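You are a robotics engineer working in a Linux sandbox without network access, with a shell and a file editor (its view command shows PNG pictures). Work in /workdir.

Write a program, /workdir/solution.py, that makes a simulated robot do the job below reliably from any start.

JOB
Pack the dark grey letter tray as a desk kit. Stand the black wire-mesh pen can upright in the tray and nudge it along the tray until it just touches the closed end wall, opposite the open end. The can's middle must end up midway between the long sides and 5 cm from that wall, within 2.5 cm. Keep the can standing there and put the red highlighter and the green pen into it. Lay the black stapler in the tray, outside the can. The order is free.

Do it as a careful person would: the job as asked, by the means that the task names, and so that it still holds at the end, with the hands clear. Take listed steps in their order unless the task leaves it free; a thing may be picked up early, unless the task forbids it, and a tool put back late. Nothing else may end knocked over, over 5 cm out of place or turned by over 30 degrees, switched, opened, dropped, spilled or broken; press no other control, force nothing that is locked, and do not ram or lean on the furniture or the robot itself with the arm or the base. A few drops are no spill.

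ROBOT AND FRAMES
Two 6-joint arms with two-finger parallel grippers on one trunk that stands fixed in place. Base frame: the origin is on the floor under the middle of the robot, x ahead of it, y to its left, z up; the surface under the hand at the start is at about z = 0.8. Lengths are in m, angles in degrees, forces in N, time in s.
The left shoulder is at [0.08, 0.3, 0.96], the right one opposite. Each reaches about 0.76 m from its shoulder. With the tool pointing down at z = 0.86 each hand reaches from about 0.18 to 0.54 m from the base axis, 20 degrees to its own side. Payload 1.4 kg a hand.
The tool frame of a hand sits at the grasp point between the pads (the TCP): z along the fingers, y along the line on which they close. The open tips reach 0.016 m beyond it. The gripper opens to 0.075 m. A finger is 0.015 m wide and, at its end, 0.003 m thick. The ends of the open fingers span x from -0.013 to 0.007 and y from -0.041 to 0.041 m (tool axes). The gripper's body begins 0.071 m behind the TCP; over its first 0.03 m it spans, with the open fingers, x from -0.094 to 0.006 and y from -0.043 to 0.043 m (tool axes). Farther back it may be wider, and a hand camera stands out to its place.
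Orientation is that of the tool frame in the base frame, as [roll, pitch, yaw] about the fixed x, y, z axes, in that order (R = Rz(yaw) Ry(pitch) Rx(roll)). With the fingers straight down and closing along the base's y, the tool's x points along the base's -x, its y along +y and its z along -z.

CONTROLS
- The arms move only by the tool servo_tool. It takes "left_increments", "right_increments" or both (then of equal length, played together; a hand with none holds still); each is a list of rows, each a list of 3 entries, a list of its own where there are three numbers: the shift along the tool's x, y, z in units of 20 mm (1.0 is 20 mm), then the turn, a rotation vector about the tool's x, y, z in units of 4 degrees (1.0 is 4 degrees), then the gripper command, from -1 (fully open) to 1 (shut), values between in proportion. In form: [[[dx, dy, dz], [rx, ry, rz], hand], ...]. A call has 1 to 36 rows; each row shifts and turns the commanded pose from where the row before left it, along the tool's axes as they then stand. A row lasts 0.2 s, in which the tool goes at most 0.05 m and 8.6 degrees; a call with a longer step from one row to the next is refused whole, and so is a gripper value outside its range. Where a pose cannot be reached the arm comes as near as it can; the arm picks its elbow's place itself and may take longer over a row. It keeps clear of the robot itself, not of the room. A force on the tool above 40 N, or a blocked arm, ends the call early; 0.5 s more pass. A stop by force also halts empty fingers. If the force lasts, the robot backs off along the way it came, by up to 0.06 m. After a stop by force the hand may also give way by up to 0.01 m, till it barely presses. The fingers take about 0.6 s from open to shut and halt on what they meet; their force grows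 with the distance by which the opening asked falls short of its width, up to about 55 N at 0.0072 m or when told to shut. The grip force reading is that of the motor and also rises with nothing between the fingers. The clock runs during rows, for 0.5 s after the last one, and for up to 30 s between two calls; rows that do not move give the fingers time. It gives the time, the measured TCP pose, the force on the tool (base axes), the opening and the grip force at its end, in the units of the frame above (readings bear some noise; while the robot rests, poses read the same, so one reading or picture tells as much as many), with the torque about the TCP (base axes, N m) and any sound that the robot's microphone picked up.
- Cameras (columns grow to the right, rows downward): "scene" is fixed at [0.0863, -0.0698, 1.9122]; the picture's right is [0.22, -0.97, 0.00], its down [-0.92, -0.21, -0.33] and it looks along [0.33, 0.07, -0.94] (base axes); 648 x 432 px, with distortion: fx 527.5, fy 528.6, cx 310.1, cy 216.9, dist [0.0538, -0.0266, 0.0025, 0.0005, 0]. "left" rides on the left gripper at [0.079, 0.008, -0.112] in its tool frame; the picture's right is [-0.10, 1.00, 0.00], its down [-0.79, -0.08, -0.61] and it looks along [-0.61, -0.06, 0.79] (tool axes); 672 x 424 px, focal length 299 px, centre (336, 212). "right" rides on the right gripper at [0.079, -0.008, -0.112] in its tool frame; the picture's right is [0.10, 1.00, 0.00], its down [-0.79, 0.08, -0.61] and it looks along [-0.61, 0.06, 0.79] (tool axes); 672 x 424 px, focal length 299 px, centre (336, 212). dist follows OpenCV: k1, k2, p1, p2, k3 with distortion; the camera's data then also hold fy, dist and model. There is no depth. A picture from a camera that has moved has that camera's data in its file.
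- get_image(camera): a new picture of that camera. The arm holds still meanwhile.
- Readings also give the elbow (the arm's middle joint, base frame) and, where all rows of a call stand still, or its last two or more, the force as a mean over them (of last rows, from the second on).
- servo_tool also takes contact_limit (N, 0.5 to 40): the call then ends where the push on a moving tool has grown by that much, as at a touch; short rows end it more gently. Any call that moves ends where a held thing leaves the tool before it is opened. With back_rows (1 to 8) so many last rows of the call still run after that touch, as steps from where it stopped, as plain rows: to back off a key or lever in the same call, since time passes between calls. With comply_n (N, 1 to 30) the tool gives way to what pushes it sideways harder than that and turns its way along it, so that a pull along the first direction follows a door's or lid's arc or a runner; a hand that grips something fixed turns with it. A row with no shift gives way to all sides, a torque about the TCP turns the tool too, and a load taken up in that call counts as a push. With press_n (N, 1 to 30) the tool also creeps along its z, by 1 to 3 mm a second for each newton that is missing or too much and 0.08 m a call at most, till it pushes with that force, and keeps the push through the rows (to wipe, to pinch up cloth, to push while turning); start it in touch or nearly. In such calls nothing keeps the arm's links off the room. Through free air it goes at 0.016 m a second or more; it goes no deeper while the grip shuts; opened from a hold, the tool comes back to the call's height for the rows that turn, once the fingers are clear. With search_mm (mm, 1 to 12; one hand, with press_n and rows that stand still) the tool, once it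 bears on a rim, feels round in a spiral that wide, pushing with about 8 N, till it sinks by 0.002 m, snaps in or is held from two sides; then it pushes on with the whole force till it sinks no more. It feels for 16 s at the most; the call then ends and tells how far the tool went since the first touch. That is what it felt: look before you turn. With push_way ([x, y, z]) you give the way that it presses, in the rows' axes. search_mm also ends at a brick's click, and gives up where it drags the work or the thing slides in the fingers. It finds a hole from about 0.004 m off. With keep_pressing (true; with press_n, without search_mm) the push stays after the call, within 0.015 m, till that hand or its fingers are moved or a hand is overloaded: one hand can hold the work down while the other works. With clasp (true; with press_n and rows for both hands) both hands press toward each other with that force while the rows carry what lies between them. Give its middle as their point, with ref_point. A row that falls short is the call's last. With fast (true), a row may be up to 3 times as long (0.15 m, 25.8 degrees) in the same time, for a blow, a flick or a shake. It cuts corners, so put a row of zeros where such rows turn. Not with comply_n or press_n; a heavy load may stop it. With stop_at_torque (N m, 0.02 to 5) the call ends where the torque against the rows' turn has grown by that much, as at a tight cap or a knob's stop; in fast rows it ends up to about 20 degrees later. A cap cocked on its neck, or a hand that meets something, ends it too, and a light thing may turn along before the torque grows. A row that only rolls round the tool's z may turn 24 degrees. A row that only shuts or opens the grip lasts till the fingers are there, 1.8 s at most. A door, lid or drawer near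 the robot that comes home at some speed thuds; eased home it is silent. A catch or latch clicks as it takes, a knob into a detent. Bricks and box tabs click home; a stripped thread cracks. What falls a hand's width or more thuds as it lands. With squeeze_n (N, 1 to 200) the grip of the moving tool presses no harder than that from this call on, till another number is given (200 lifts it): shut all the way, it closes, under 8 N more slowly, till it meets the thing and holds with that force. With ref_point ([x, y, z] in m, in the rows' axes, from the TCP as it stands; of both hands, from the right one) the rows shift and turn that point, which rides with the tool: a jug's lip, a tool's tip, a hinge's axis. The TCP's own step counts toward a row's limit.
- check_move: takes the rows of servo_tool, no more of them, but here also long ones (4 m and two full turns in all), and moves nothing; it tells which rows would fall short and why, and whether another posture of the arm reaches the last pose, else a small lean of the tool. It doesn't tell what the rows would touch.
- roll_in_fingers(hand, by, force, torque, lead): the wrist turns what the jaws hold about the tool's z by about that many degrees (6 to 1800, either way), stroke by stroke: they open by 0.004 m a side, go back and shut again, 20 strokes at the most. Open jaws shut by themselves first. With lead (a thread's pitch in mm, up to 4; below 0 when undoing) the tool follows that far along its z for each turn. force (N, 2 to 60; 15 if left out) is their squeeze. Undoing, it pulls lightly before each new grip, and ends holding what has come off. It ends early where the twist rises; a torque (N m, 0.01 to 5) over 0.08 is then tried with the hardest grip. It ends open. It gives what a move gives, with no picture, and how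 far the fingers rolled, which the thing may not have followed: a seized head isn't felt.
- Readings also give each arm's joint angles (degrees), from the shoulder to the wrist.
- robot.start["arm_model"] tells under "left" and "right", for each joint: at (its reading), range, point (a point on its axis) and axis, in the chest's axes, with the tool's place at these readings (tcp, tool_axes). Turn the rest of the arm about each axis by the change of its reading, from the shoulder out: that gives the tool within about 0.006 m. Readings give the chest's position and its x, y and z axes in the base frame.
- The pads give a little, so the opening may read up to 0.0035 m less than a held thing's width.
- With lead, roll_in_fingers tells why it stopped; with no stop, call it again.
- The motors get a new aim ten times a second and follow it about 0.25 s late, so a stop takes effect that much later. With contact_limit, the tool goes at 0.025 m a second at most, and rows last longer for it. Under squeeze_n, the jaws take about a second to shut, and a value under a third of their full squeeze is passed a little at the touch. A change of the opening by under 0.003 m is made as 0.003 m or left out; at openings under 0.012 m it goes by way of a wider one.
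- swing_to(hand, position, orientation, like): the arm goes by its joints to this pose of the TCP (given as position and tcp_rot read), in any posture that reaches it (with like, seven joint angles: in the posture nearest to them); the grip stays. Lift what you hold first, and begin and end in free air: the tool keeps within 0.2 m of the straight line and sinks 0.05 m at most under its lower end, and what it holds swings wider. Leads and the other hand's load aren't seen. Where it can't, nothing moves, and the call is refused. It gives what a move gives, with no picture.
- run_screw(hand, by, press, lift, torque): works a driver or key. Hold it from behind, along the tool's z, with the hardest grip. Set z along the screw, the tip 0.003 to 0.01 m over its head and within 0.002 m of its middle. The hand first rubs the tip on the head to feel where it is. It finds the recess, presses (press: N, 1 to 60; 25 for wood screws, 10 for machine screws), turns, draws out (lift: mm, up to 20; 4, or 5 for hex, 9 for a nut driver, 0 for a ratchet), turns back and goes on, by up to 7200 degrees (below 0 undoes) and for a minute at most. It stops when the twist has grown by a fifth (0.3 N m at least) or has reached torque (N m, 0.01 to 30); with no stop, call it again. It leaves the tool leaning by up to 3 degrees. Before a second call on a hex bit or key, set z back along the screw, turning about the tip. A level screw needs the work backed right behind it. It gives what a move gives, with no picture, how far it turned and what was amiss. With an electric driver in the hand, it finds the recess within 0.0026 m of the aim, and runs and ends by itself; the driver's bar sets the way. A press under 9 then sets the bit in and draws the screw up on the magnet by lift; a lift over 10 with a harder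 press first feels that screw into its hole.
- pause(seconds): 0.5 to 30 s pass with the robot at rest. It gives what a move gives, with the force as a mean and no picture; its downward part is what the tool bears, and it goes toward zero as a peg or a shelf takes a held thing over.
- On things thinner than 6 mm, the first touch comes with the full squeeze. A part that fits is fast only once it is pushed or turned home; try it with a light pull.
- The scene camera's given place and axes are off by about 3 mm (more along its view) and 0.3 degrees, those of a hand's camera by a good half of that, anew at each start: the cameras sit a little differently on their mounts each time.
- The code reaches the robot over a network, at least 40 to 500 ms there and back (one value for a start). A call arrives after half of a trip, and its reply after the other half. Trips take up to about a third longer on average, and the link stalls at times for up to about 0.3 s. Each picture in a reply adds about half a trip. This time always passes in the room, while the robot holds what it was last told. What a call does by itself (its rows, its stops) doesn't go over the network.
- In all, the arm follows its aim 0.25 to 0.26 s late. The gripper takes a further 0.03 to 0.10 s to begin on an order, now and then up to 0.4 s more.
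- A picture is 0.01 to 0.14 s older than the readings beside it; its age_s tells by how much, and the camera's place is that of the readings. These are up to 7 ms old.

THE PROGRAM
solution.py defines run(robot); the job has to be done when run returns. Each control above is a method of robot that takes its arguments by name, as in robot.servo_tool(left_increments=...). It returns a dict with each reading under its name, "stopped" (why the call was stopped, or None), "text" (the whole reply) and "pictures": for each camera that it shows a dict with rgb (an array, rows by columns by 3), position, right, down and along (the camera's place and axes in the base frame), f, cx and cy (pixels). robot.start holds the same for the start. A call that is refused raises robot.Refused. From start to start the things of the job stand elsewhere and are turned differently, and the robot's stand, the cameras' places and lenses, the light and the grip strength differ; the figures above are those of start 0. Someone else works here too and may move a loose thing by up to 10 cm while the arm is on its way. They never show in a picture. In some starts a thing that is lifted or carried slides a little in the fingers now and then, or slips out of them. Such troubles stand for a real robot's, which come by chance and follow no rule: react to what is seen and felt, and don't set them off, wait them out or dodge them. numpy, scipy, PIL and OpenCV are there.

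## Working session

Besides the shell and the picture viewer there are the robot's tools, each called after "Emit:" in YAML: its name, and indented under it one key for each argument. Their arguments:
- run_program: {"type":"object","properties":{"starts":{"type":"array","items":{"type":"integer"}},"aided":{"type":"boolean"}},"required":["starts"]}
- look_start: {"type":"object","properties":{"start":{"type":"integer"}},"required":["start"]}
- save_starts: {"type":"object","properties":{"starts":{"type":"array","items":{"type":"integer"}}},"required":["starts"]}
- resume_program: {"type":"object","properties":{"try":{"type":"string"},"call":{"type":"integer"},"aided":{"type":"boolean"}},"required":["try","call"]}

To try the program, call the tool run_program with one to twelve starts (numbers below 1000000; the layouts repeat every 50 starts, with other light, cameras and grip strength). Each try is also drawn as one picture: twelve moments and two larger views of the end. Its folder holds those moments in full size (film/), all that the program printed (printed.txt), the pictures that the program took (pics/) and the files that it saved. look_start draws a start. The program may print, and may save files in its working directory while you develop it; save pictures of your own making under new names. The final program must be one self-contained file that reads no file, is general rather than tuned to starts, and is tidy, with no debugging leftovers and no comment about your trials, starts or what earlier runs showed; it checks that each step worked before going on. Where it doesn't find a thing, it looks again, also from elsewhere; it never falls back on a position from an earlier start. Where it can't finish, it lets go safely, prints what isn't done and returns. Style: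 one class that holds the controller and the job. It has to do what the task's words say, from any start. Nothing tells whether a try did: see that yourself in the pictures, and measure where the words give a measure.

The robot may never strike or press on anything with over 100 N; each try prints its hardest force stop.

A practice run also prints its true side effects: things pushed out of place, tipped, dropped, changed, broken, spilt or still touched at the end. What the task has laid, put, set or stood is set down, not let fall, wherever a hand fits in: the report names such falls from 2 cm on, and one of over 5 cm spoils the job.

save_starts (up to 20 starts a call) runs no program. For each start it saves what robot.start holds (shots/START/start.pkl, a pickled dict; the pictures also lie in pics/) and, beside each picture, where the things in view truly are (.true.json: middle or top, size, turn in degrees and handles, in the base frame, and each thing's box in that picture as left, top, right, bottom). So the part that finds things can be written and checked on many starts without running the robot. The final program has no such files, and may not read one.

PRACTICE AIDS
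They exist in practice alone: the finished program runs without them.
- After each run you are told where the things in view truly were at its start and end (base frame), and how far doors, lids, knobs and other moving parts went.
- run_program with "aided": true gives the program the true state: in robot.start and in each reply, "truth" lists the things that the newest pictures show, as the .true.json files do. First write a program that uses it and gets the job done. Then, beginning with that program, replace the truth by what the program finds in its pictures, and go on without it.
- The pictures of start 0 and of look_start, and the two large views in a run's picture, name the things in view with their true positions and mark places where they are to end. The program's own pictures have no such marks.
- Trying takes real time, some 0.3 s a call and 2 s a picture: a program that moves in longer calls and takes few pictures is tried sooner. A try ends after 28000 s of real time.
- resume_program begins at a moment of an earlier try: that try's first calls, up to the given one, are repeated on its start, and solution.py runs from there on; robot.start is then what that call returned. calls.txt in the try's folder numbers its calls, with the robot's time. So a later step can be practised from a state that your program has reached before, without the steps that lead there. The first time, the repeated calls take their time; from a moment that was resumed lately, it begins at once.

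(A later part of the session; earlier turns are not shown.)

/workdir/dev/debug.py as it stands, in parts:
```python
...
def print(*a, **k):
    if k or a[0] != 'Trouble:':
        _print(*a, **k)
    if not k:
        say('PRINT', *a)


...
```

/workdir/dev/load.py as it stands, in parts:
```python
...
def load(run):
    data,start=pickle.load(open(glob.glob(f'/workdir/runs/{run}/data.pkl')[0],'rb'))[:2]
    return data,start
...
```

```bash
cd /workdir && cat src/e_tail.py dev/debug.py dev/build.sh dev/ed.py dev/ev.sh dev/lg.sh
```

```text
    # ------------------------------------------------------------------ the job

    def in_tray(self, points):
        return 'tray' in self.things and (np.abs(apply(inv(self.things['tray']), points)[..., :2]) < TRAY_INSIDE).all(-1)

    def check(self, name, place, reach, hands=2):
        """Looks for a thing around a place with the hand cameras, first in the views that this survey has taken."""
        if any(self.locate(view, name, place, reach) for view in self.close_ups):
            return True
        around = np.vstack([circle(0.09, 0, 12), circle(0.04, 0.03, 8), circle(0.05, 0.11, 6)])
        for arm in sorted(self.arms, key=lambda arm: norm(place - arm.root))[:hands]:
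            self.travel(arm, self.viewpoint(arm, name, place + around))
            self.close_ups.append(self.sight(arm, 'tray'))
            self.park(arm)
            if self.locate(self.close_ups[-1], name, place, reach):
                return True
        return False

    def find(self, scene, name):
        """Finds a thing anew. A hand has to see it where one missed it before and, if it is black, in the tray."""
        def dim():
            return name in ('can', 'stapler') and self.in_tray(spot(self.things[name]))

        before, wrong = dict(self.things), []
        if name in before and dim() and self.check(name, spot(before[name]), 0.08):
            return
        while len(wrong) < 3 and self.locate(scene, name, wrong=wrong):
            place = spot(self.things[name])
            if not (dim() or self.doubted(name)) or self.check(name, place, 0.08):
                return
            wrong.append(place)
            self.things = dict(before)
        if name in before and self.check(name, spot(before[name]), 0.15):
            return
        self.things.pop(name, None)
        self.done.discard(name)
        if self.tries['search', name] < 3:
            self.tries['search', name] += 1
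            any(self.check(name, np.array([x, y, TABLE]), 0.18, 1) for x in (0.4, 0.62) for y in (0, 0.25, -0.25))

    def calibrate(self):
        """Shows the tray to both hands, to learn where they truly are and which of its ends is closed."""
        views = [self.look()]
        for arm in self.arms:
            toward = bearing(spot(self.things['tray']) - arm.root)
            for side in (-1, 1):
                near = np.array([toward + 12 * side, 20 + 10 * side, 85, 40 - 15 * side, -15 * side, 25 * side])
                views.append(self.show(arm, 'tray', near))
            self.park(arm)
        frames = [fit.frame for view in views for fit in self.search(view, 'tray')[:2]]
        best = max(frames, key=lambda frame: sum(self.refine(view, 'tray', frame, 0.008, 2).whole for view in views))
        if norm(apply(best, [[0.1, 0, 0]]) - apply(self.things['tray'], [[0.1, 0, 0]])) > 0.02:
            self.things['tray'] = self.refine(views[0], 'tray', best, 0.008, 2).frame
            for arm in self.arms:
                arm.doubt = arm.doubt + np.diag(OFFSET_SPREAD ** 2) / 2

    def survey(self):
        """Finds all things anew, with the arms out of the way, and strikes out the steps that no longer hold."""
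        for arm in self.arms:
            self.park(arm)
        scene, self.close_ups = self.look(), []
        for name in LOOKS:
            self.find(scene, name)
            frame = self.things.get(name)
            if frame is None or not (self.in_tray(spot(frame)) and (name in PENS or upright(frame))):
                self.done.discard(name)
        if 'tray' not in self.things:
            raise RuntimeError('the tray was not found')
        self.scores = {name: self.refine(scene, name, frame, 0.004, 2).score for name, frame in self.resting().items()}
        self.front = self.front or min(spot(frame)[0] for frame in self.things.values())
        self.map_clutter(scene)
        first_check = self.tries['nudge'] < 2 and not self.done & set(SIZES)
        if 'can' not in self.done or not self.can_is_home(TOUCH if first_check else LOOSE_TOUCH):
            self.done.discard('nudge')

    def recover(self):
        """Frees the hands after a trouble."""
        for arm in self.arms:
            if arm.load:
                self.set_aside(arm)
            elif arm.width == 0:
                self.jaws(arm, 0.045)

    def next_step(self):
        """The first step that is still open and can be tried, or None."""
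        for step in STEPS:
            ready = (step in self.things or step == 'nudge') and (step in ('can', 'stapler') or 'can' in self.done)
            if ready and step not in self.done and self.tries[step] < 8:
                return step
        return None

    def run(self):
        for _ in range(30):
            try:
                self.recover()
                self.survey()
                step = self.next_step() if self.tries['calibration'] else 'calibration'
                if step is None:
                    break
                self.tries[step] += 1
                if step == 'calibration':
                    self.calibrate()
                elif step == 'nudge':
                    self.nudge()
                else:
                    self.move(step)
            except (RuntimeError, self.robot.Refused) as trouble:
                print('Trouble:', trouble)
        try:
            self.recover()
            for arm in self.arms:
                self.park(arm)
        except (RuntimeError, self.robot.Refused) as trouble:
            print('Trouble:', trouble)
        left = [step for step in STEPS if step not in self.done]
        print('Not done: ' + ', '.join(left) if left else 'The desk kit is packed.')


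def run(robot):
    DeskKit(robot).run()


import pickle, traceback, time as _time
NAMES = {'can': 'pen pot', 'highlighter': 'highlighter', 'pen': 'pen', 'stapler': 'stapler'}
np.set_printoptions(suppress=True, linewidth=200, precision=3)
LOG = open('log.txt', 'w')


def say(*a):
    print(*a, file=LOG, flush=True)


def mm(v):
    return '[%s]' % ' '.join('%.0f' % x for x in np.asarray(v) * 1e3)


class Tap:
    def __init__(s, robot):
        s.r, s.start, s.truth, s.calls, s.last, s.time = robot, robot.start, {}, 0, None, 0
        s.held, s.Refused = None, robot.Refused
        s.note(robot.start)

    def note(s, reply):
        s.last = reply
        s.time = reply.get('time', s.time)
        for t in reply.get('truth', []):
            old = s.truth.get(t['name'])
            s.truth[t['name']] = t
            if old and t['name'] != s.held and t['name'] not in ('stapler arm', 'top letter tray'):
                a, b = [np.array(v.get('centre', v.get('top'))) for v in (old, t)]
                if norm(a - b) > 0.0018:
                    say('  MOVED #%d' % s.calls, t['name'], mm(a), 'by', mm(b - a), 'yaw', old.get('yaw'), t.get('yaw'), 'tilt', t.get('tilt'))
        return reply

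    def __getattr__(s, name):
        def call(**k):
            s.calls += 1
            return s.note(getattr(s.r, name)(**k))
        return call


class Debug(DeskKit):
    def __init__(s, robot):
        s.data, s.moves = [], []
        DeskKit.__init__(s, Tap(robot))

    def true(s):
        T, out = s.robot.truth, {}
        t = T.get('letter tray') or T.get('top letter tray')
        if t:
            c = t.get('centre', t.get('top'))
            out['tray'] = pose(c[0], c[1], 0.8, t['yaw'] + 90)
        for n, k in NAMES.items():
            if k in T:
                out[n] = pose(*T[k]['centre'][:2], T[k]['foot_top_z'][0], T[k]['yaw'])
        return out

    def tell(s, name):
        t = s.robot.truth.get(NAMES.get(name, 'letter tray'))
        return t and '%s yaw %s tilt %s foot %s' % (mm(t.get('centre', t.get('top'))), t.get('yaw'), t.get('tilt'), t.get('foot_top_z', [0])[0])

    def err(s, name, frame):
        T = s.true()
        if name not in T:
            return ''
        return mm((spot(frame) - spot(T[name]))[:2]) + ('' if name == 'can' else '%+.0f' % bearing((inv(T[name]) @ frame)[:3, 0]))

    def where(s):
        return '<'.join(f.name for f in traceback.extract_stack()[-3:-9:-1] if f.name not in ('follow', 'slide', 'run', '<module>', 'command', 'sight', 'look', 'move'))[:32]

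    def look(s, arm=None):
        view = DeskKit.look(s, arm)
        cam = arm.name if arm else 'scene'
        tag = traceback.extract_stack()[-2].name
        if tag != 'viewpoint':
            s.data.append(dict(cam=cam, call=s.robot.calls, pic=s.robot.last['pictures'][cam], truth=dict(s.robot.truth), reading={k: v for k, v in s.reading.items() if k not in ('pictures', 'truth', 'text')},
                               things=dict(s.things), done=set(s.done), tag=tag, where=s.where(), scores=dict(s.scores), held=s.held() if tag == 'sight_load' else None,
                               arms=[dict(offset=a.offset.copy(), doubt=a.doubt.copy(), sighted=a.sighted, load=a.load and dict(vars(a.load))) for a in s.arms]))
        return view

    def held(s):
        return getattr(s, 'last_load', None)

    def held_err(s, arm, grasp):
        n = arm.load.name
        if NAMES[n] not in s.robot.truth:
            return ''
        t, f = s.robot.truth[NAMES[n]], s.forward(arm, s.measure(arm)) @ inv(grasp)
        c = apply(f, [[0, 0, {'can': 0.049, 'stapler': 0.016, 'pen': 0.005, 'highlighter': 0.0085}[n]]])[0]
        if n in PENS:
            return 'held-err %s slope %.0f/%.0f' % (mm(c - t['centre']), np.degrees(np.arcsin(abs(f[2, 0]))), np.degrees(np.arcsin(np.clip((t['foot_top_z'][1] - t['foot_top_z'][0] - 0.6 * SIZES[n][1]) / SIZES[n][0], 0, 1))))
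        return 'held-err %s tilt %.0f/%s' % (mm(c - t['centre']), np.degrees(np.arccos(f[2, 2].clip(-1, 1))), t.get('tilt'))

    def command(s, arm, rows, **k):
        s.robot.held = arm.load and NAMES[arm.load.name]
        try:
            DeskKit.command(s, arm, rows, **k)
        except RuntimeError:
            say('  STOP #%d' % s.robot.calls, s.where(), s.reading['text'][:300].replace('\n', ' | '))
            raise
        m, w = s.forward(arm, s.measure(arm)), s.forward(arm, arm.angles)
        s.moves.append(dict(arm=arm.name, call=s.robot.calls, aim=s.inverse(arm, arm.aim), got=s.inverse(arm, s.read_tool(arm)), slack=arm.slack.copy(), lag=arm.lag.copy(), want=arm.angles - arm.offset, rows=len(rows),
                            tag=s.where(), load=arm.load and dict(vars(arm.load)), truth=dict(s.robot.truth), joints=s.reading[arm.name + '_joint angles'], force=s.reading[arm.name + '_contact_force']))
        o = '    #%d t%.0f %s %s n%d at %s e%s a%.1f F%s w%.4f' % (s.robot.calls, s.robot.time, arm.name[0], s.where(), len(rows), mm(spot(m)), mm(spot(m) - spot(w)),
                                                  np.degrees(Rotation.from_matrix((inv(w) @ m)[:3, :3]).magnitude()), mm(np.array(s.reading[arm.name + '_contact_force']) / 1e3), s.reading[arm.name + '_opening'])
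        extra = s.reading['text'].split('time:')[0].strip()
        say(o, s.held_err(arm, arm.load.grasp) if arm.load else '', extra[:200] if extra not in ('', 'done') else '')

    def sight(s, arm, target):
        before = s.forward(arm, s.measure(arm))
        view = DeskKit.sight(s, arm, target)
        say('  sight #%d' % s.robot.calls, arm.name[0], s.where(), view.angles.round().astype(int), 'off', arm.offset.round(1), 'jump', mm(spot(s.forward(arm, s.measure(arm))) - spot(before)),
            ' '.join('%s%s %.2f/%.1f%s' % ('*' * (n == target), n[:3], f.score, f.seen, s.err(n, s.things[n])) for n, f in view.fits.items()))
        return view

    def sight_load(s, arm):
        s.last_load = dict(vars(arm.load))
        try:
            r = DeskKit.sight_load(s, arm)
        finally:
            d = inv(arm.load.grasp) @ s.last_load['grasp']
            say('  load #%d' % s.robot.calls, arm.load.name, '%.2f/%.1f' % (s.judged.score, s.judged.seen), 'change', mm(spot(d)), Rotation.from_matrix(d[:3, :3]).as_euler('xyz', degrees=True).round(), 'before', s.held_err(arm, s.last_load['grasp']), 'after', s.held_err(arm, arm.load.grasp))
        return r

    def judge(s, *a):
        s.judged = DeskKit.judge(s, *a)
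        return s.judged

    def find_resting(s, *a):
        s.fit = DeskKit.find_resting(s, *a)
        return s.fit

    def locate(s, view, name, *a, **k):
        ok = DeskKit.locate(s, view, name, *a, **k)
        f = s.things.get(name)
        s.located.append('%s%s %s' % (name[:3], '^' * view.close, ('%.2f/%.1f%s%s' % (s.fit.score, s.fit.seen, s.err(name, f if upright(f) else f @ pose(z=0.049)), '' if upright(f) else ' FALLEN %.0f' % bearing(f[:3, 2])) if s.fit else 'in can') if ok else '-'))
        return ok

    def plan(s, name):
        p = DeskKit.plan(s, name)
        say('PLAN', name, p.arm.name, round(p.cost, 1), 'stand', None if p.stands is None else mm(spot(p.stands[0])))
        return p

    def place(s, name):
        return spot(inv(s.things['tray']) @ s.things[name])

    def push_can(s, p, start):
        say('NUDGE from', mm(s.place('can')), p.arm.name[0], round(p.cost, 1), 'w%.0f' % (p.width * 1e3), 'a%.0f' % (p.aside * 1e3))
        say('  push', s.inverse(p.arm, p.tool).round(), mm(spot(p.tool)))
        DeskKit.push_can(s, p, start)

    def shortfall(s, push):
        r = DeskKit.shortfall(s, push)
        say('  pushed_to %.1f' % (-r * 1e3))
        return r

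    def release(s, arm, way):
        n = arm.load.name
        say('  release', n, s.tell(n))
        DeskKit.release(s, arm, way)
        say('  released', n, s.tell(n))

    def recover(s):
        DeskKit.recover(s)

    def survey(s):
        s.located = []
        try:
            DeskKit.survey(s)
        finally:
            T = s.true()
            say('SURVEY #%d' % s.robot.calls, ' | '.join(s.located), sorted(s.done), 'can in tray', mm(s.place('can')) if 'can' in s.things and 'tray' in s.things else '', 'true', mm(spot(inv(T['tray']) @ T['can'])) if 'can' in T and 'tray' in T else '')


_print = print


def print(*a, **k):
    if k or a[0] != 'Trouble:':
        _print(*a, **k)
    if not k:
        say('PRINT', *a)


def run(robot):
    job = Debug(robot)
    try:
        job.run()
    except Exception:
        say(traceback.format_exc())
        print(traceback.format_exc()[-600:])
    finally:
        pickle.dump((job.data, {k: v for k, v in robot.start.items()}, job.moves), open('data.pkl', 'wb'))
#!/bin/sh
cd /workdir; cat src/a_head.py src/b_motion.py src/c_vision.py src/d_job.py src/e_tail.py > solution.py
[ "$1" = debug ] && cat dev/debug.py >> solution.py
python3 -c "import ast;ast.parse(open('solution.py').read())"; wc -l solution.py
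def rep(f,a,b):
    s=open(f).read();assert s.count(a)==1,(a,s.count(a));open(f,'w').write(s.replace(a,b))
def cut(f,a,b,new):
    s=open(f).read();i=s.index(a);j=s.index(b,i) if b else len(s);open(f,'w').write(s[:i]+new+s[j:])
H='src/a_head.py';M='src/b_motion.py';V='src/c_vision.py';J='src/d_job.py';T='src/e_tail.py'
#!/bin/sh
# events only
for d in /workdir/runs/$1_start*; do echo "== $(basename $d)"; grep -h "^PRINT Tr\|STOP\|MOVED.*letter\|^NUDGE\|pushed_to\|FALLEN\|Traceback\|Error" $d/log.txt | sed 's/PRINT Trouble: //; s/was stopped: stopped in/STOP/; s/the held thing left the tool.*/slip/; s/time:.*//; s/MOVED\(.*\)letter tray.*by/tray\1/; s/yaw.*//' | cut -c1-100 | tr -s ' ' | tr '\n' ';'; echo; grep "^SURVEY" $d/log.txt | tail -1 | sed 's/.*can in tray/   end/'; done
#!/bin/sh
# brief log: lg.sh run_start [from] [to]
grep -v '^    #' /workdir/runs/$1/log.txt | grep -v '^  sight\|released' | sed "s/\['.*'\]//; s/PRINT Trouble: //; s/time:.*//; s/was stopped: stopped in/STOP/; s/the held thing left the tool.*/slip/; s/before held-err.*after//; s/held-err//" | uniq | sed -n "${2:-1},${3:-999}p" | cut -c1-190
```

```bash
cd /workdir && sed -n 168,235p runs/013_start16/log.txt | cut -c1-230; ls runs/013_start16 runs/013_start16/film
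```

```text
    #185 t492 l travel<park<check<find<survey n25 at [208 511 1038] e[1 1 0] a0.2 F[2 -1 0] w0.0578  
SURVEY #185 tra 0.78/1.0[-3 -8]-0 | can^ 0.66/1.0[0 -3] | sta^ - | sta^ 0.73/0.8[2 -8]-0 | hig - | hig^ in can | pen 0.64/1.0[0 -6]-1 ['can', 'highlighter', 'nudge', 'stapler'] can in tray [126 7 4] true [123 5 4]
PLAN pen right 0.3 stand None
    #186 t496 r jaws<pick n2 at [206 -508 1038] e[-0 1 -1] a0.1 F[1 -1 1] w0.0360  
    #189 t507 r travel<show<approach<pick n41 at [286 -50 888] e[-2 -0 -1] a0.7 F[-1 -4 -1] w0.0360  
  sight #190 r show<approach<pick [ 62  42  77  79 -17 -42] off [-0.8 -1.4  2.5 -1.  -0.2  2. ] jump [1 0 -0] tra 0.53/0.3[-2 -7]+0 sta 1.00/0.3[2 -8]-0 *pen 0.78/1.0[0 -5]-0
    #191 t509 r travel<approach<pick n2 at [284 -47 887] e[2 1 1] a0.7 F[-4 -7 -0] w0.0360  
    #193 t511 r descend<pick n4 at [281 -47 859] e[-0 1 -0] a0.6 F[-0 -0 2] w0.0360  
  sight #194 r descend<pick [ 62  44  80  75 -15 -40] off [-0.6 -1.4  2.8 -1.4 -0.3  2. ] jump [-1 0 -2] tra 0.53/0.3[-1 -7]+0 *pen 0.73/0.9[0 -5]-1
    #195 t514 r descend<pick n4 at [280 -48 839] e[-2 -1 -1] a0.2 F[1 1 2] w0.0360  
  sight #196 r descend<pick [ 61  46  81  72 -15 -39] off [-0.6 -1.4  3.1 -1.8 -0.2  1.8] jump [-0 -0 -1] tra 0.53/0.2[-1 -7]-0 *pen 0.76/0.8[1 -5]-1
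    #197 t516 r descend<pick n3 at [283 -45 827] e[1 2 1] a0.2 F[-4 -4 1] w0.0360  
    #198 t518 r descend<pick n5 at [282 -48 819] e[1 -1 8] a0.2 F[1 4 7] w0.0360  
    #199 t521 r jaws<pick n2 at [278 -49 819] e[-4 -2 8] a0.9 F[-2 -0 6] w0.0110  
    #200 t523 r withdraw<pick n7 at [282 -47 880] e[1 0 -0] a0.3 F[0 1 -2] w0.0110 held-err [-1 -6 3] slope 0/2 
  load #201 pen 0.30/0.6 change [-0 0 0] [0. 0. 0.] before held-err [-1 -6 3] slope 0/2 after held-err [-1 -6 3] slope 0/2
    #203 t531 r travel<show<approach<put n31 at [544 19 1049] e[-1 1 0] a0.7 F[-3 -1 -1] w0.0110 held-err [6 -7 2] slope 47/53 
  sight #204 r show<approach<put [26 41 46 44 21 28] off [-0.5 -1.4  2.8 -0.8 -0.   1.7] jump [-4 1 0] tra 0.86/0.2[-2 -8]-0 *can 0.70/1.0[2 -6]
    #205 t537 r travel<approach<put n22 at [660 -31 1058] e[2 2 1] a0.4 F[7 4 3] w0.0110 held-err [-0 -7 2] slope 89/73 
  load #207 pen 0.42/0.6 change [2 0 -2] [  1. -16.  -2.] before held-err [-0 -7 2] slope 89/73 after held-err [12 -2 6] slope 74/73
    #209 t543 r travel<show<approach<put n18 at [539 -5 1016] e[-1 -2 -3] a0.7 F[-14 -4 -4] w0.0110 held-err [14 1 -0] slope 47/44 
  sight #210 r show<approach<put [21 53 32 58 36 20] off [-0.4 -1.5  2.8 -0.6 -0.4  1.6] jump [-0 -0 -1] tra 0.79/0.3[-2 -8]-0 *can 0.68/1.0[2 -5]
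    #211 t551 r travel<approach<put n29 at [636 -29 1052] e[0 3 -4] a0.9 F[-8 -4 -4] w0.0110 held-err [11 2 4] slope 81/75 
  load #213 pen 0.68/0.7 change [0 -0 0] [0. 0. 0.] before held-err [11 2 4] slope 81/75 after held-err [11 2 4] slope 81/75
    #214 t555 r descend<put n6 at [652 -26 1031] e[8 3 21] a4.5 F[4 2 3] w0.0108 held-err [19 1 3] slope 80/72 
  sight #215 r descend<put [24 51 38 31  6 -6] off [-0.4 -1.5  2.8 -0.6 -0.4  1.6] jump [0 0 0] 
  MOVED #216 pen pot [671 -11 853] by [-9 -7 0] yaw 51.0 52.0 tilt 0
  MOVED #216 highlighter [689 -5 869] by [-37 -11 -3] yaw 25.0 -176.0 tilt 107
    #216 t558 r descend<put n9 at [638 -34 963] e[-11 -6 -17] a4.1 F[2 2 2] w0.0098 held-err [25 7 -4] slope 88/58 
  sight #217 r descend<put [24 54 41 34  6 -7] off [ 0.1 -0.6  1.7 -1.1 -0.7  1.7] jump [3 5 -1] tra 0.51/0.2[-1 -8]-0 *can 0.56/0.5[7 -0]
  MOVED #218 pen pot [662 -18 853] by [5 2 0] yaw 52.0 52.0 tilt 0
  MOVED #218 highlighter [652 -16 866] by [4 2 0] yaw -176.0 -176.0 tilt 107
    #218 t560 r descend<put n3 at [648 -31 960] e[1 -1 3] a0.3 F[12 7 2] w0.0089 held-err [32 12 -3] slope 86/59 
  MOVED #219 pen pot [667 -16 853] by [9 9 0] yaw 52.0 47.0 tilt 0
  MOVED #219 highlighter [656 -14 866] by [9 12 0] yaw -176.0 175.0 tilt 106
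    #219 t562 r descend<put n6 at [649 -30 939] e[1 0 2] a0.4 F[-0 1 1] w0.0089 held-err [32 13 -6] slope 86/58 
  release pen [629 -39 886] yaw -148.0 tilt 63 foot 0.823
  MOVED #220 pen [629 -39 886] by [-30 -17 -32] yaw -148.0 -147.0 tilt 51
    #220 t563 r jaws<release<release<put n2 at [649 -30 937] e[1 0 -0] a0.2 F[-2 0 1] w0.0300  
    #221 t566 r withdraw<release<release<put n11 at [633 -31 1049] e[1 3 -3] a0.2 F[1 -0 -4] w0.0300  
  released pen [599 -56 854] yaw -147.0 tilt 51 foot 0.8
    #222 t574 r travel<park<survey<survey n31 at [206 -509 1038] e[-1 1 0] a0.3 F[2 -0 2] w0.0300  
    #226 t588 r travel<check<find<survey<survey n47 at [668 -168 1057] e[-2 2 -1] a0.4 F[-8 -3 -6] w0.0300  
  sight #227 r check<find<survey<survey [ 15  42  48  38   5 -66] off [-1.  -1.2  2.  -0.2  0.3  1.4] jump [-2 -9 1] *tra 0.56/0.6[-6 -10]-0 can 0.53/0.9[-3 -9] sta 0.63/0.6[-1 -6]-1
    #228 t597 r travel<park<check<find<survey n33 at [207 -509 1041] e[-1 0 3] a0.1 F[2 -1 2] w0.0300  
SURVEY #228 tra 0.79/1.0[-3 -8]-0 | can^ 0.59/0.9[-3 -9] | sta^ 0.67/0.6[-2 -4]-1 | hig - | hig^ in can | pen 0.66/0.7[16 -10]-11 ['can', 'highlighter', 'nudge', 'stapler'] can in tray [127 14 4] true [125 11 4]
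PRINT Trouble: found no way to move the pen
    #232 t615 r travel<check<find<survey<survey n42 at [641 -186 1077] e[2 2 -9] a1.3 F[3 0 1] w0.0300  
  sight #233 r check<find<survey<survey [ 16  48  26  59   0 -56] off [-1.2 -1.3  1.8 -0.1  0.7  1.2] jump [0 -1 2] *tra 0.68/0.6[-3 -8]-0 can 0.61/1.0[-0 -6] sta 0.79/0.5[0 -2]-1 pen -0.00/0.6[19 -8]-11
    #234 t623 r travel<park<check<find<survey n30 at [204 -507 1038] e[-3 2 -0] a0.2 F[1 0 -0] w0.0300  
SURVEY #234 tra 0.79/1.0[-3 -8]-0 | can^ 0.61/1.0[-0 -6] | sta^ 0.79/0.5[-0 -2]-1 | hig - | hig^ in can | pen 0.64/0.8[16 -11]-12 ['can', 'highlighter', 'nudge', 'stapler'] can in tray [126 15 4] true [125 11 4]
PRINT Trouble: found no way to move the pen
    #237 t637 r travel<check<find<survey<survey n29 at [597 -170 1075] e[-2 3 -1] a0.3 F[-9 -4 -4] w0.0300  
  sight #238 r check<find<survey<survey [ 26  35  55  42 -30 -46] off [-1.1 -1.5  1.9 -0.2  0.7  1.6] jump [-1 1 1] *tra 0.76/0.5[-2 -7]-0 can 0.61/1.0[-1 -6] pen 0.00/0.7[16 -10]-11
    #240 t649 r travel<park<check<find<survey n43 at [205 -508 1040] e[-2 1 2] a0.4 F[3 -2 2] w0.0300  
    #242 t657 l travel<check<find<survey<survey n26 at [505 94 945] e[-3 -1 -0] a0.8 F[-11 6 -4] w0.0578  
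  sight #243 l check<find<survey<survey [-24  45  51  67  -3  13] off [-1.4 -2.5  3.2 -3.3  1.6 -3. ] jump [0 1 -2] *tra 0.83/0.3[-2 -6]-0 can 0.62/1.0[0 -7] sta 0.65/0.7[-2 -3]-1 pen -0.00/0.2[16 -10]-11
    #244 t665 l travel<park<check<find<survey n28 at [206 510 1035] e[-1 1 -3] a0.6 F[1 -0 -2] w0.0578  
SURVEY #244 tra 0.79/1.0[-3 -8]-0 | can^ 0.61/1.0[-1 -6] | sta^ - | sta^ 0.73/0.7[-2 -7]+178 | hig - | hig^ in can | pen 0.65/0.8[18 -10]-13 ['can', 'highlighter', 'nudge', 'stapler'] can in tray [127 11 4] true [125 11 4]
PRINT Trouble: found no way to move the pen
    #247 t679 r travel<check<find<survey<survey n28 at [606 -127 1025] e[-0 2 -2] a0.5 F[-11 -5 -4] w0.0300  
  sight #248 r check<find<survey<survey [ 24  37  58  37 -12 -28] off [-1.  -1.5  2.2 -0.3  0.5  1.6] jump [-0 -1 -2] *tra 0.79/0.4[-3 -9]-0 can 0.56/1.0[-1 -7] pen -0.00/0.3[17 -12]-13
    #250 t691 r travel<park<check<find<survey n44 at [204 -510 1040] e[-3 -0 2] a0.3 F[3 -1 2] w0.0300  
    #252 t699 l travel<check<find<survey<survey n26 at [502 84 947] e[2 -1 2] a0.4 F[2 -2 1] w0.0578  
  sight #253 l check<find<survey<survey [-27  35  69  49   2  11] off [-1.5 -3.   3.4 -3.   1.3 -3.3] jump [-2 -0 2] *tra 0.84/0.4[-3 -9]-0 can 0.66/1.0[-1 -7] sta 0.48/0.7[-2 -8]+177 pen -0.01/0.6[17 -12]-13
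    #254 t707 l travel<park<check<find<survey n26 at [206 509 1037] e[-1 -1 -1] a0.3 F[3 2 2] w0.0578  
SURVEY #254 tra 0.79/1.0[-3 -8]-0 | can^ 0.59/1.0[-1 -6] | sta^ - | sta^ 0.73/0.8[-1 -10]-0 | hig - | hig^ in can | pen 0.62/0.8[17 -10]-11 ['can', 'highlighter', 'nudge', 'stapler'] can in tray [126 14 4] true [125 11 4]
PRINT Trouble: found no way to move the pen
runs/013_start16:
calls.txt
data.pkl
film
film.png
log.txt
pics
printed.txt
solution.py

runs/013_start16/film:
00_0s.png
01_44s.png
02_89s.png
03_136s.png
04_224s.png
05_318s.png
06_401s.png
07_509s.png
08_551s.png
09_665s.png
10_712s.png
11_841s.png
```

```bash
cd /workdir && export OMP_NUM_THREADS=1 && python3 - <<'E'
import pickle,numpy as np
np.set_printoptions(suppress=True,precision=1,linewidth=200)
d,st,mv=pickle.load(open('runs/013_start16/data.pkl','rb'))
for m in mv:
    if 203<=m['call']<=221:
        print(m['call'],m['tag'][:12],'want',m['want'],'aim',m['aim'],'got',m['got'],'lag',m['lag'],'slack',m['slack'], 'J',m['joints'])
E
sed -n 209,222p runs/013_start16/calls.txt | cut -c1-200; ls runs/013_start16/pics | sed -n 1,200p | tr '\n' ' '
```

```text
203 travel<show< want [25.8 41.6 46.2 43.9 21.6 28.6] aim [25.5 42.3 46.1 43.3 21.7 28.7] got [26.1 41.3 46.4 43.9 20.8 28.5] lag [-0.  -0.1  0.3 -0.2 -0.1 -0.1] slack [-1.  1. -1. -1.  1.  1.] J [26.1, 41.1, 0.0, 46.8, 43.7, 69.2, 28.5]
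205 travel<appro want [23.1 47.  43.7 23.4  6.5 -3.6] aim [22.6 47.9 43.3 22.8  6.8 -3.7] got [23.  48.2 41.3 24.6  6.9 -3.4] lag [-0.3  0.1  0.1 -0.1  0.5  0. ] slack [-1.  1. -1. -1. -1. -1.] J [23.0, 48.0, 0.0, 41.8, 24.3, 83.1, -3.3]
209 travel<show< want [20.7 52.8 31.8 57.8 36.1 20.6] aim [20.4 52.9 33.1 57.2 36.4 20.6] got [20.8 52.5 32.5 58.  35.6 20.3] lag [-0.2 -0.8  1.7 -1.   0.1 -0.1] slack [-1.  1. -1.  1.  1.  1.] J [20.8, 52.3, 0.0, 32.9, 57.9, 54.4, 20.3]
211 travel<appro want [24.1 47.7 37.7 34.6  6.2 -6.3] aim [24.2 48.2 38.8 33.5  6.4 -6.3] got [24.3 49.2 35.4 36.1  6.6 -6.2] lag [-0.1 -0.3  0.6 -0.8  0.3  0.1] slack [ 1.  1.  1. -1. -1. -1.] J [24.3, 48.7, 0.0, 36.4, 35.6, 83.3, -6.2]
214 descend<put want [24.  52.8 36.4 34.7  6.3 -6.4] aim [23.6 51.9 39.7 32.1  6.1 -6.6] got [24.  51.3 37.5 30.6  6.1 -6.2] lag [-0.2 -1.8  2.8 -2.2 -0.  -0. ] slack [-1.  1.  1. -1. -1. -1.] J [24.0, 51.1, 0.0, 37.8, 30.4, 83.8, -6.3]
216 descend<put want [23.9 54.5 39.3 31.6  6.4 -6.5] aim [23.5 55.2 41.4 33.8  6.6 -6.8] got [23.9 54.5 40.6 34.4  6.3 -6.7] lag [-0.2 -0.2  1.6  1.9  0.1 -0.2] slack [-1.   1.   1.   1.   0.8 -1. ] J [23.8, 54.5, 0.0, 40.6, 34.5, 83.7, -6.7]
218 descend<put want [23.4 52.6 47.2 26.8  6.8 -6.7] aim [23.  51.5 48.  25.5  7.2 -6.8] got [23.3 52.3 47.1 26.9  6.7 -6.7] lag [-0.2 -0.2  0.3 -0.9  0.2  0. ] slack [-1. -1.  1. -1.  1. -1.] J [23.3, 52.1, 0.0, 47.7, 26.6, 83.3, -6.7]
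219 descend<put want [23.3 53.  50.8 23.   6.9 -6.7] aim [23.  53.9 51.7 21.7  7.4 -6.8] got [23.3 52.8 50.8 22.7  7.  -6.9] lag [-0.1  0.   0.4 -0.9  0.3  0.1] slack [-0.9  1.   1.  -1.   1.  -0.8] J [23.3, 52.7, 0.0, 51.0, 22.7, 83.0, -6.9]
220 jaws<release want [23.3 53.  50.8 23.   6.9 -6.7] aim [23.  53.9 51.7 21.7  7.4 -6.8] got [23.3 53.  50.8 22.8  7.  -6.8] lag [-0.1  0.   0.4 -0.9  0.3  0.1] slack [-0.9  1.   1.  -1.   1.  -0.8] J [23.3, 52.9, 0.0, 50.9, 22.7, 83.0, -6.8]
221 withdraw<rel want [23.6 44.4 44.  32.3  6.6 -6.4] aim [23.7 43.6 44.8 31.1  6.8 -6.2] got [23.9 45.  43.6 32.2  6.5 -6.4] lag [-0.1  0.   0.4 -0.8  0.3  0.1] slack [ 1.  -1.   1.  -1.  -0.8  1. ] J [23.9, 44.9, 0.0, 43.8, 32.1, 83.4, -6.4]
209 543.2 s servo_tool
210 543.5 s get_image
211 550.8 s servo_tool
212 551.0 s get_image
213 551.8 s get_image
214 554.6 s servo_tool
215 554.9 s get_image
216 557.6 s servo_tool
217 557.8 s get_image
218 560.0 s servo_tool
219 561.9 s servo_tool
220 563.3 s servo_tool
221 566.2 s servo_tool
222 573.9 s servo_tool
000_left.json 000_left.png 000_right.json 000_right.png 000_scene.json 000_scene.png 007_scene.json 007_scene.png 008_scene.json 008_scene.png 009_left.json 009_left.png 012_left.json 012_left.png 013_left.json 013_left.png 015_left.json 015_left.png 019_right.json 019_right.png 022_right.json 022_right.png 023_right.json 023_right.png 025_right.json 025_right.png 028_scene.json 028_scene.png 031_right.json 031_right.png 034_right.json 034_right.png 036_scene.json 036_scene.png 038_right.json 038_right.png 040_right.json 040_right.png 047_right.json 047_right.png 048_right.json 048_right.png 051_right.json 051_right.png 053_scene.json 053_scene.png 054_right.json 054_right.png 055_right.json 055_right.png 057_right.json 057_right.png 060_scene.json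 060_scene.png 061_right.json 061_right.png 063_right.json 063_right.png 065_right.json 065_right.png 074_scene.json 074_scene.png 075_left.json 075_left.png 078_left.json 078_left.png 082_right.json 082_right.png 086_right.json 086_right.png 088_scene.json 088_scene.png 090_right.json 090_right.png 094_scene.json 094_scene.png 095_left.json 095_left.png 097_left.json 097_left.png 101_right.json 101_right.png 104_right.json 104_right.png 106_scene.json 106_scene.png 108_right.json 108_right.png 110_right.json 110_right.png 121_scene.json 121_scene.png 122_right.json 122_right.png 125_right.json 125_right.png 130_left.json 130_left.png 133_left.json 133_left.png 135_scene.json 135_scene.png 137_left.json 137_left.png 139_left.json 139_left.png 144_left.json 144_left.png 145_left.json 145_left.png 148_left.json 148_left.png 150_scene.json 150_scene.png 151_left.json 151_left.png 153_left.json 153_left.png 155_left.json 155_left.png 162_scene.json 162_scene.png 163_right.json 163_right.png 165_right.json 165_right.png 169_left.json 169_left.png 171_left.json 171_left.png 175_right.json 175_right.png 177_right.json 177_right.png 179_scene.json 179_scene.png 181_right.json 181_right.png 183_right.json 183_right.png 188_right.json 188_right.png 189_right.json 189_right.png 192_right.json 192_right.png 194_scene.json 194_scene.png 195_right.json 195_right.png 197_right.json 197_right.png 199_right.json 199_right.png 207_scene.json 207_scene.png 208_right.json 208_right.png 210_right.json 210_right.png 213_left.json 213_left.png 216_left.json 216_left.png 219_right.json 219_right.png 222_right.json 222_right.png 225_scene.json 225_scene.png 227_right.json 227_right.png 229_right.json 229_right.png 234_right.json 234_right.png 235_right.json 235_right.png 237_right.json 237_right.png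 240_scene.json 240_scene.png 241_right.json 241_right.png 242_right.json 242_right.png 244_right.json 244_right.png 246_scene.json 246_scene.png 247_right.json 247_right.png 249_right.json 249_right.png 251_right.json 251_right.png 257_scene.json 257_scene.png 258_right.json 258_right.png 
```

```bash
cd /workdir && export OMP_NUM_THREADS=1 && cat dev/s1.py | head -40; python3 - <<'E'
import pickle,numpy as np,cv2
d,st,mv=pickle.load(open('runs/013_start16/data.pkl','rb'))
ims=[]
for e in d:
    if e['call'] in (201,207,210,213,215,217):
        im=e['pic']['rgb'][:,:,::-1].copy(); cv2.putText(im,str(e['call']),(5,20),0,0.7,(0,0,255),2); ims.append(im)
cv2.imwrite('v/m.png',np.vstack([np.hstack(ims[i:i+2]) for i in (0,2,4)]))
E
```

```text
from load import *
ims=[];lab=[]
for run,tags in [(a.split(':')[0],a.split(':')[1].split(',')) for a in sys.argv[1:]]:
    data,start=load(run)
    for d in data:
        if d['tag'] in tags or str(d['call']) in tags:
            s,arm,v=restore(start,d);im=image(d,1,0.6)
            if d['tag']=='sight':
                s.look=lambda a:v;s.sight(arm,'tray')
            im[v.hidden>0]=(im[v.hidden>0]*0.8+[40,0,0]).astype(np.uint8)
            k=1
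            if d['cam']=='scene':
                c=s.project(v,spot(s.things['tray'])[None])[0].astype(int);x0,y0=max(c[0]-112,0),max(c[1]-71,0);k=3
                im=cv2.resize(im[y0:y0+141,x0:x0+224],None,fx=3,fy=3,interpolation=cv2.INTER_CUBIC);v.centre=v.centre-[x0,y0]
            T=dict(s.resting())
            if d.get('held'): T.pop(d['held']['name'],None);T[d['held']['name']]=s.forward(arm,s.measure(arm))@inv(d['held']['grasp'])
            for n,f in T.items(): draw(s,im,v,n,f,(0,0,255),k)
            ims.append(im);lab.append(f"{run} #{d['call']} {d['tag']}")
mont(ims[:6],'v/m.png',2,1.0,lab);print(len(ims))
```

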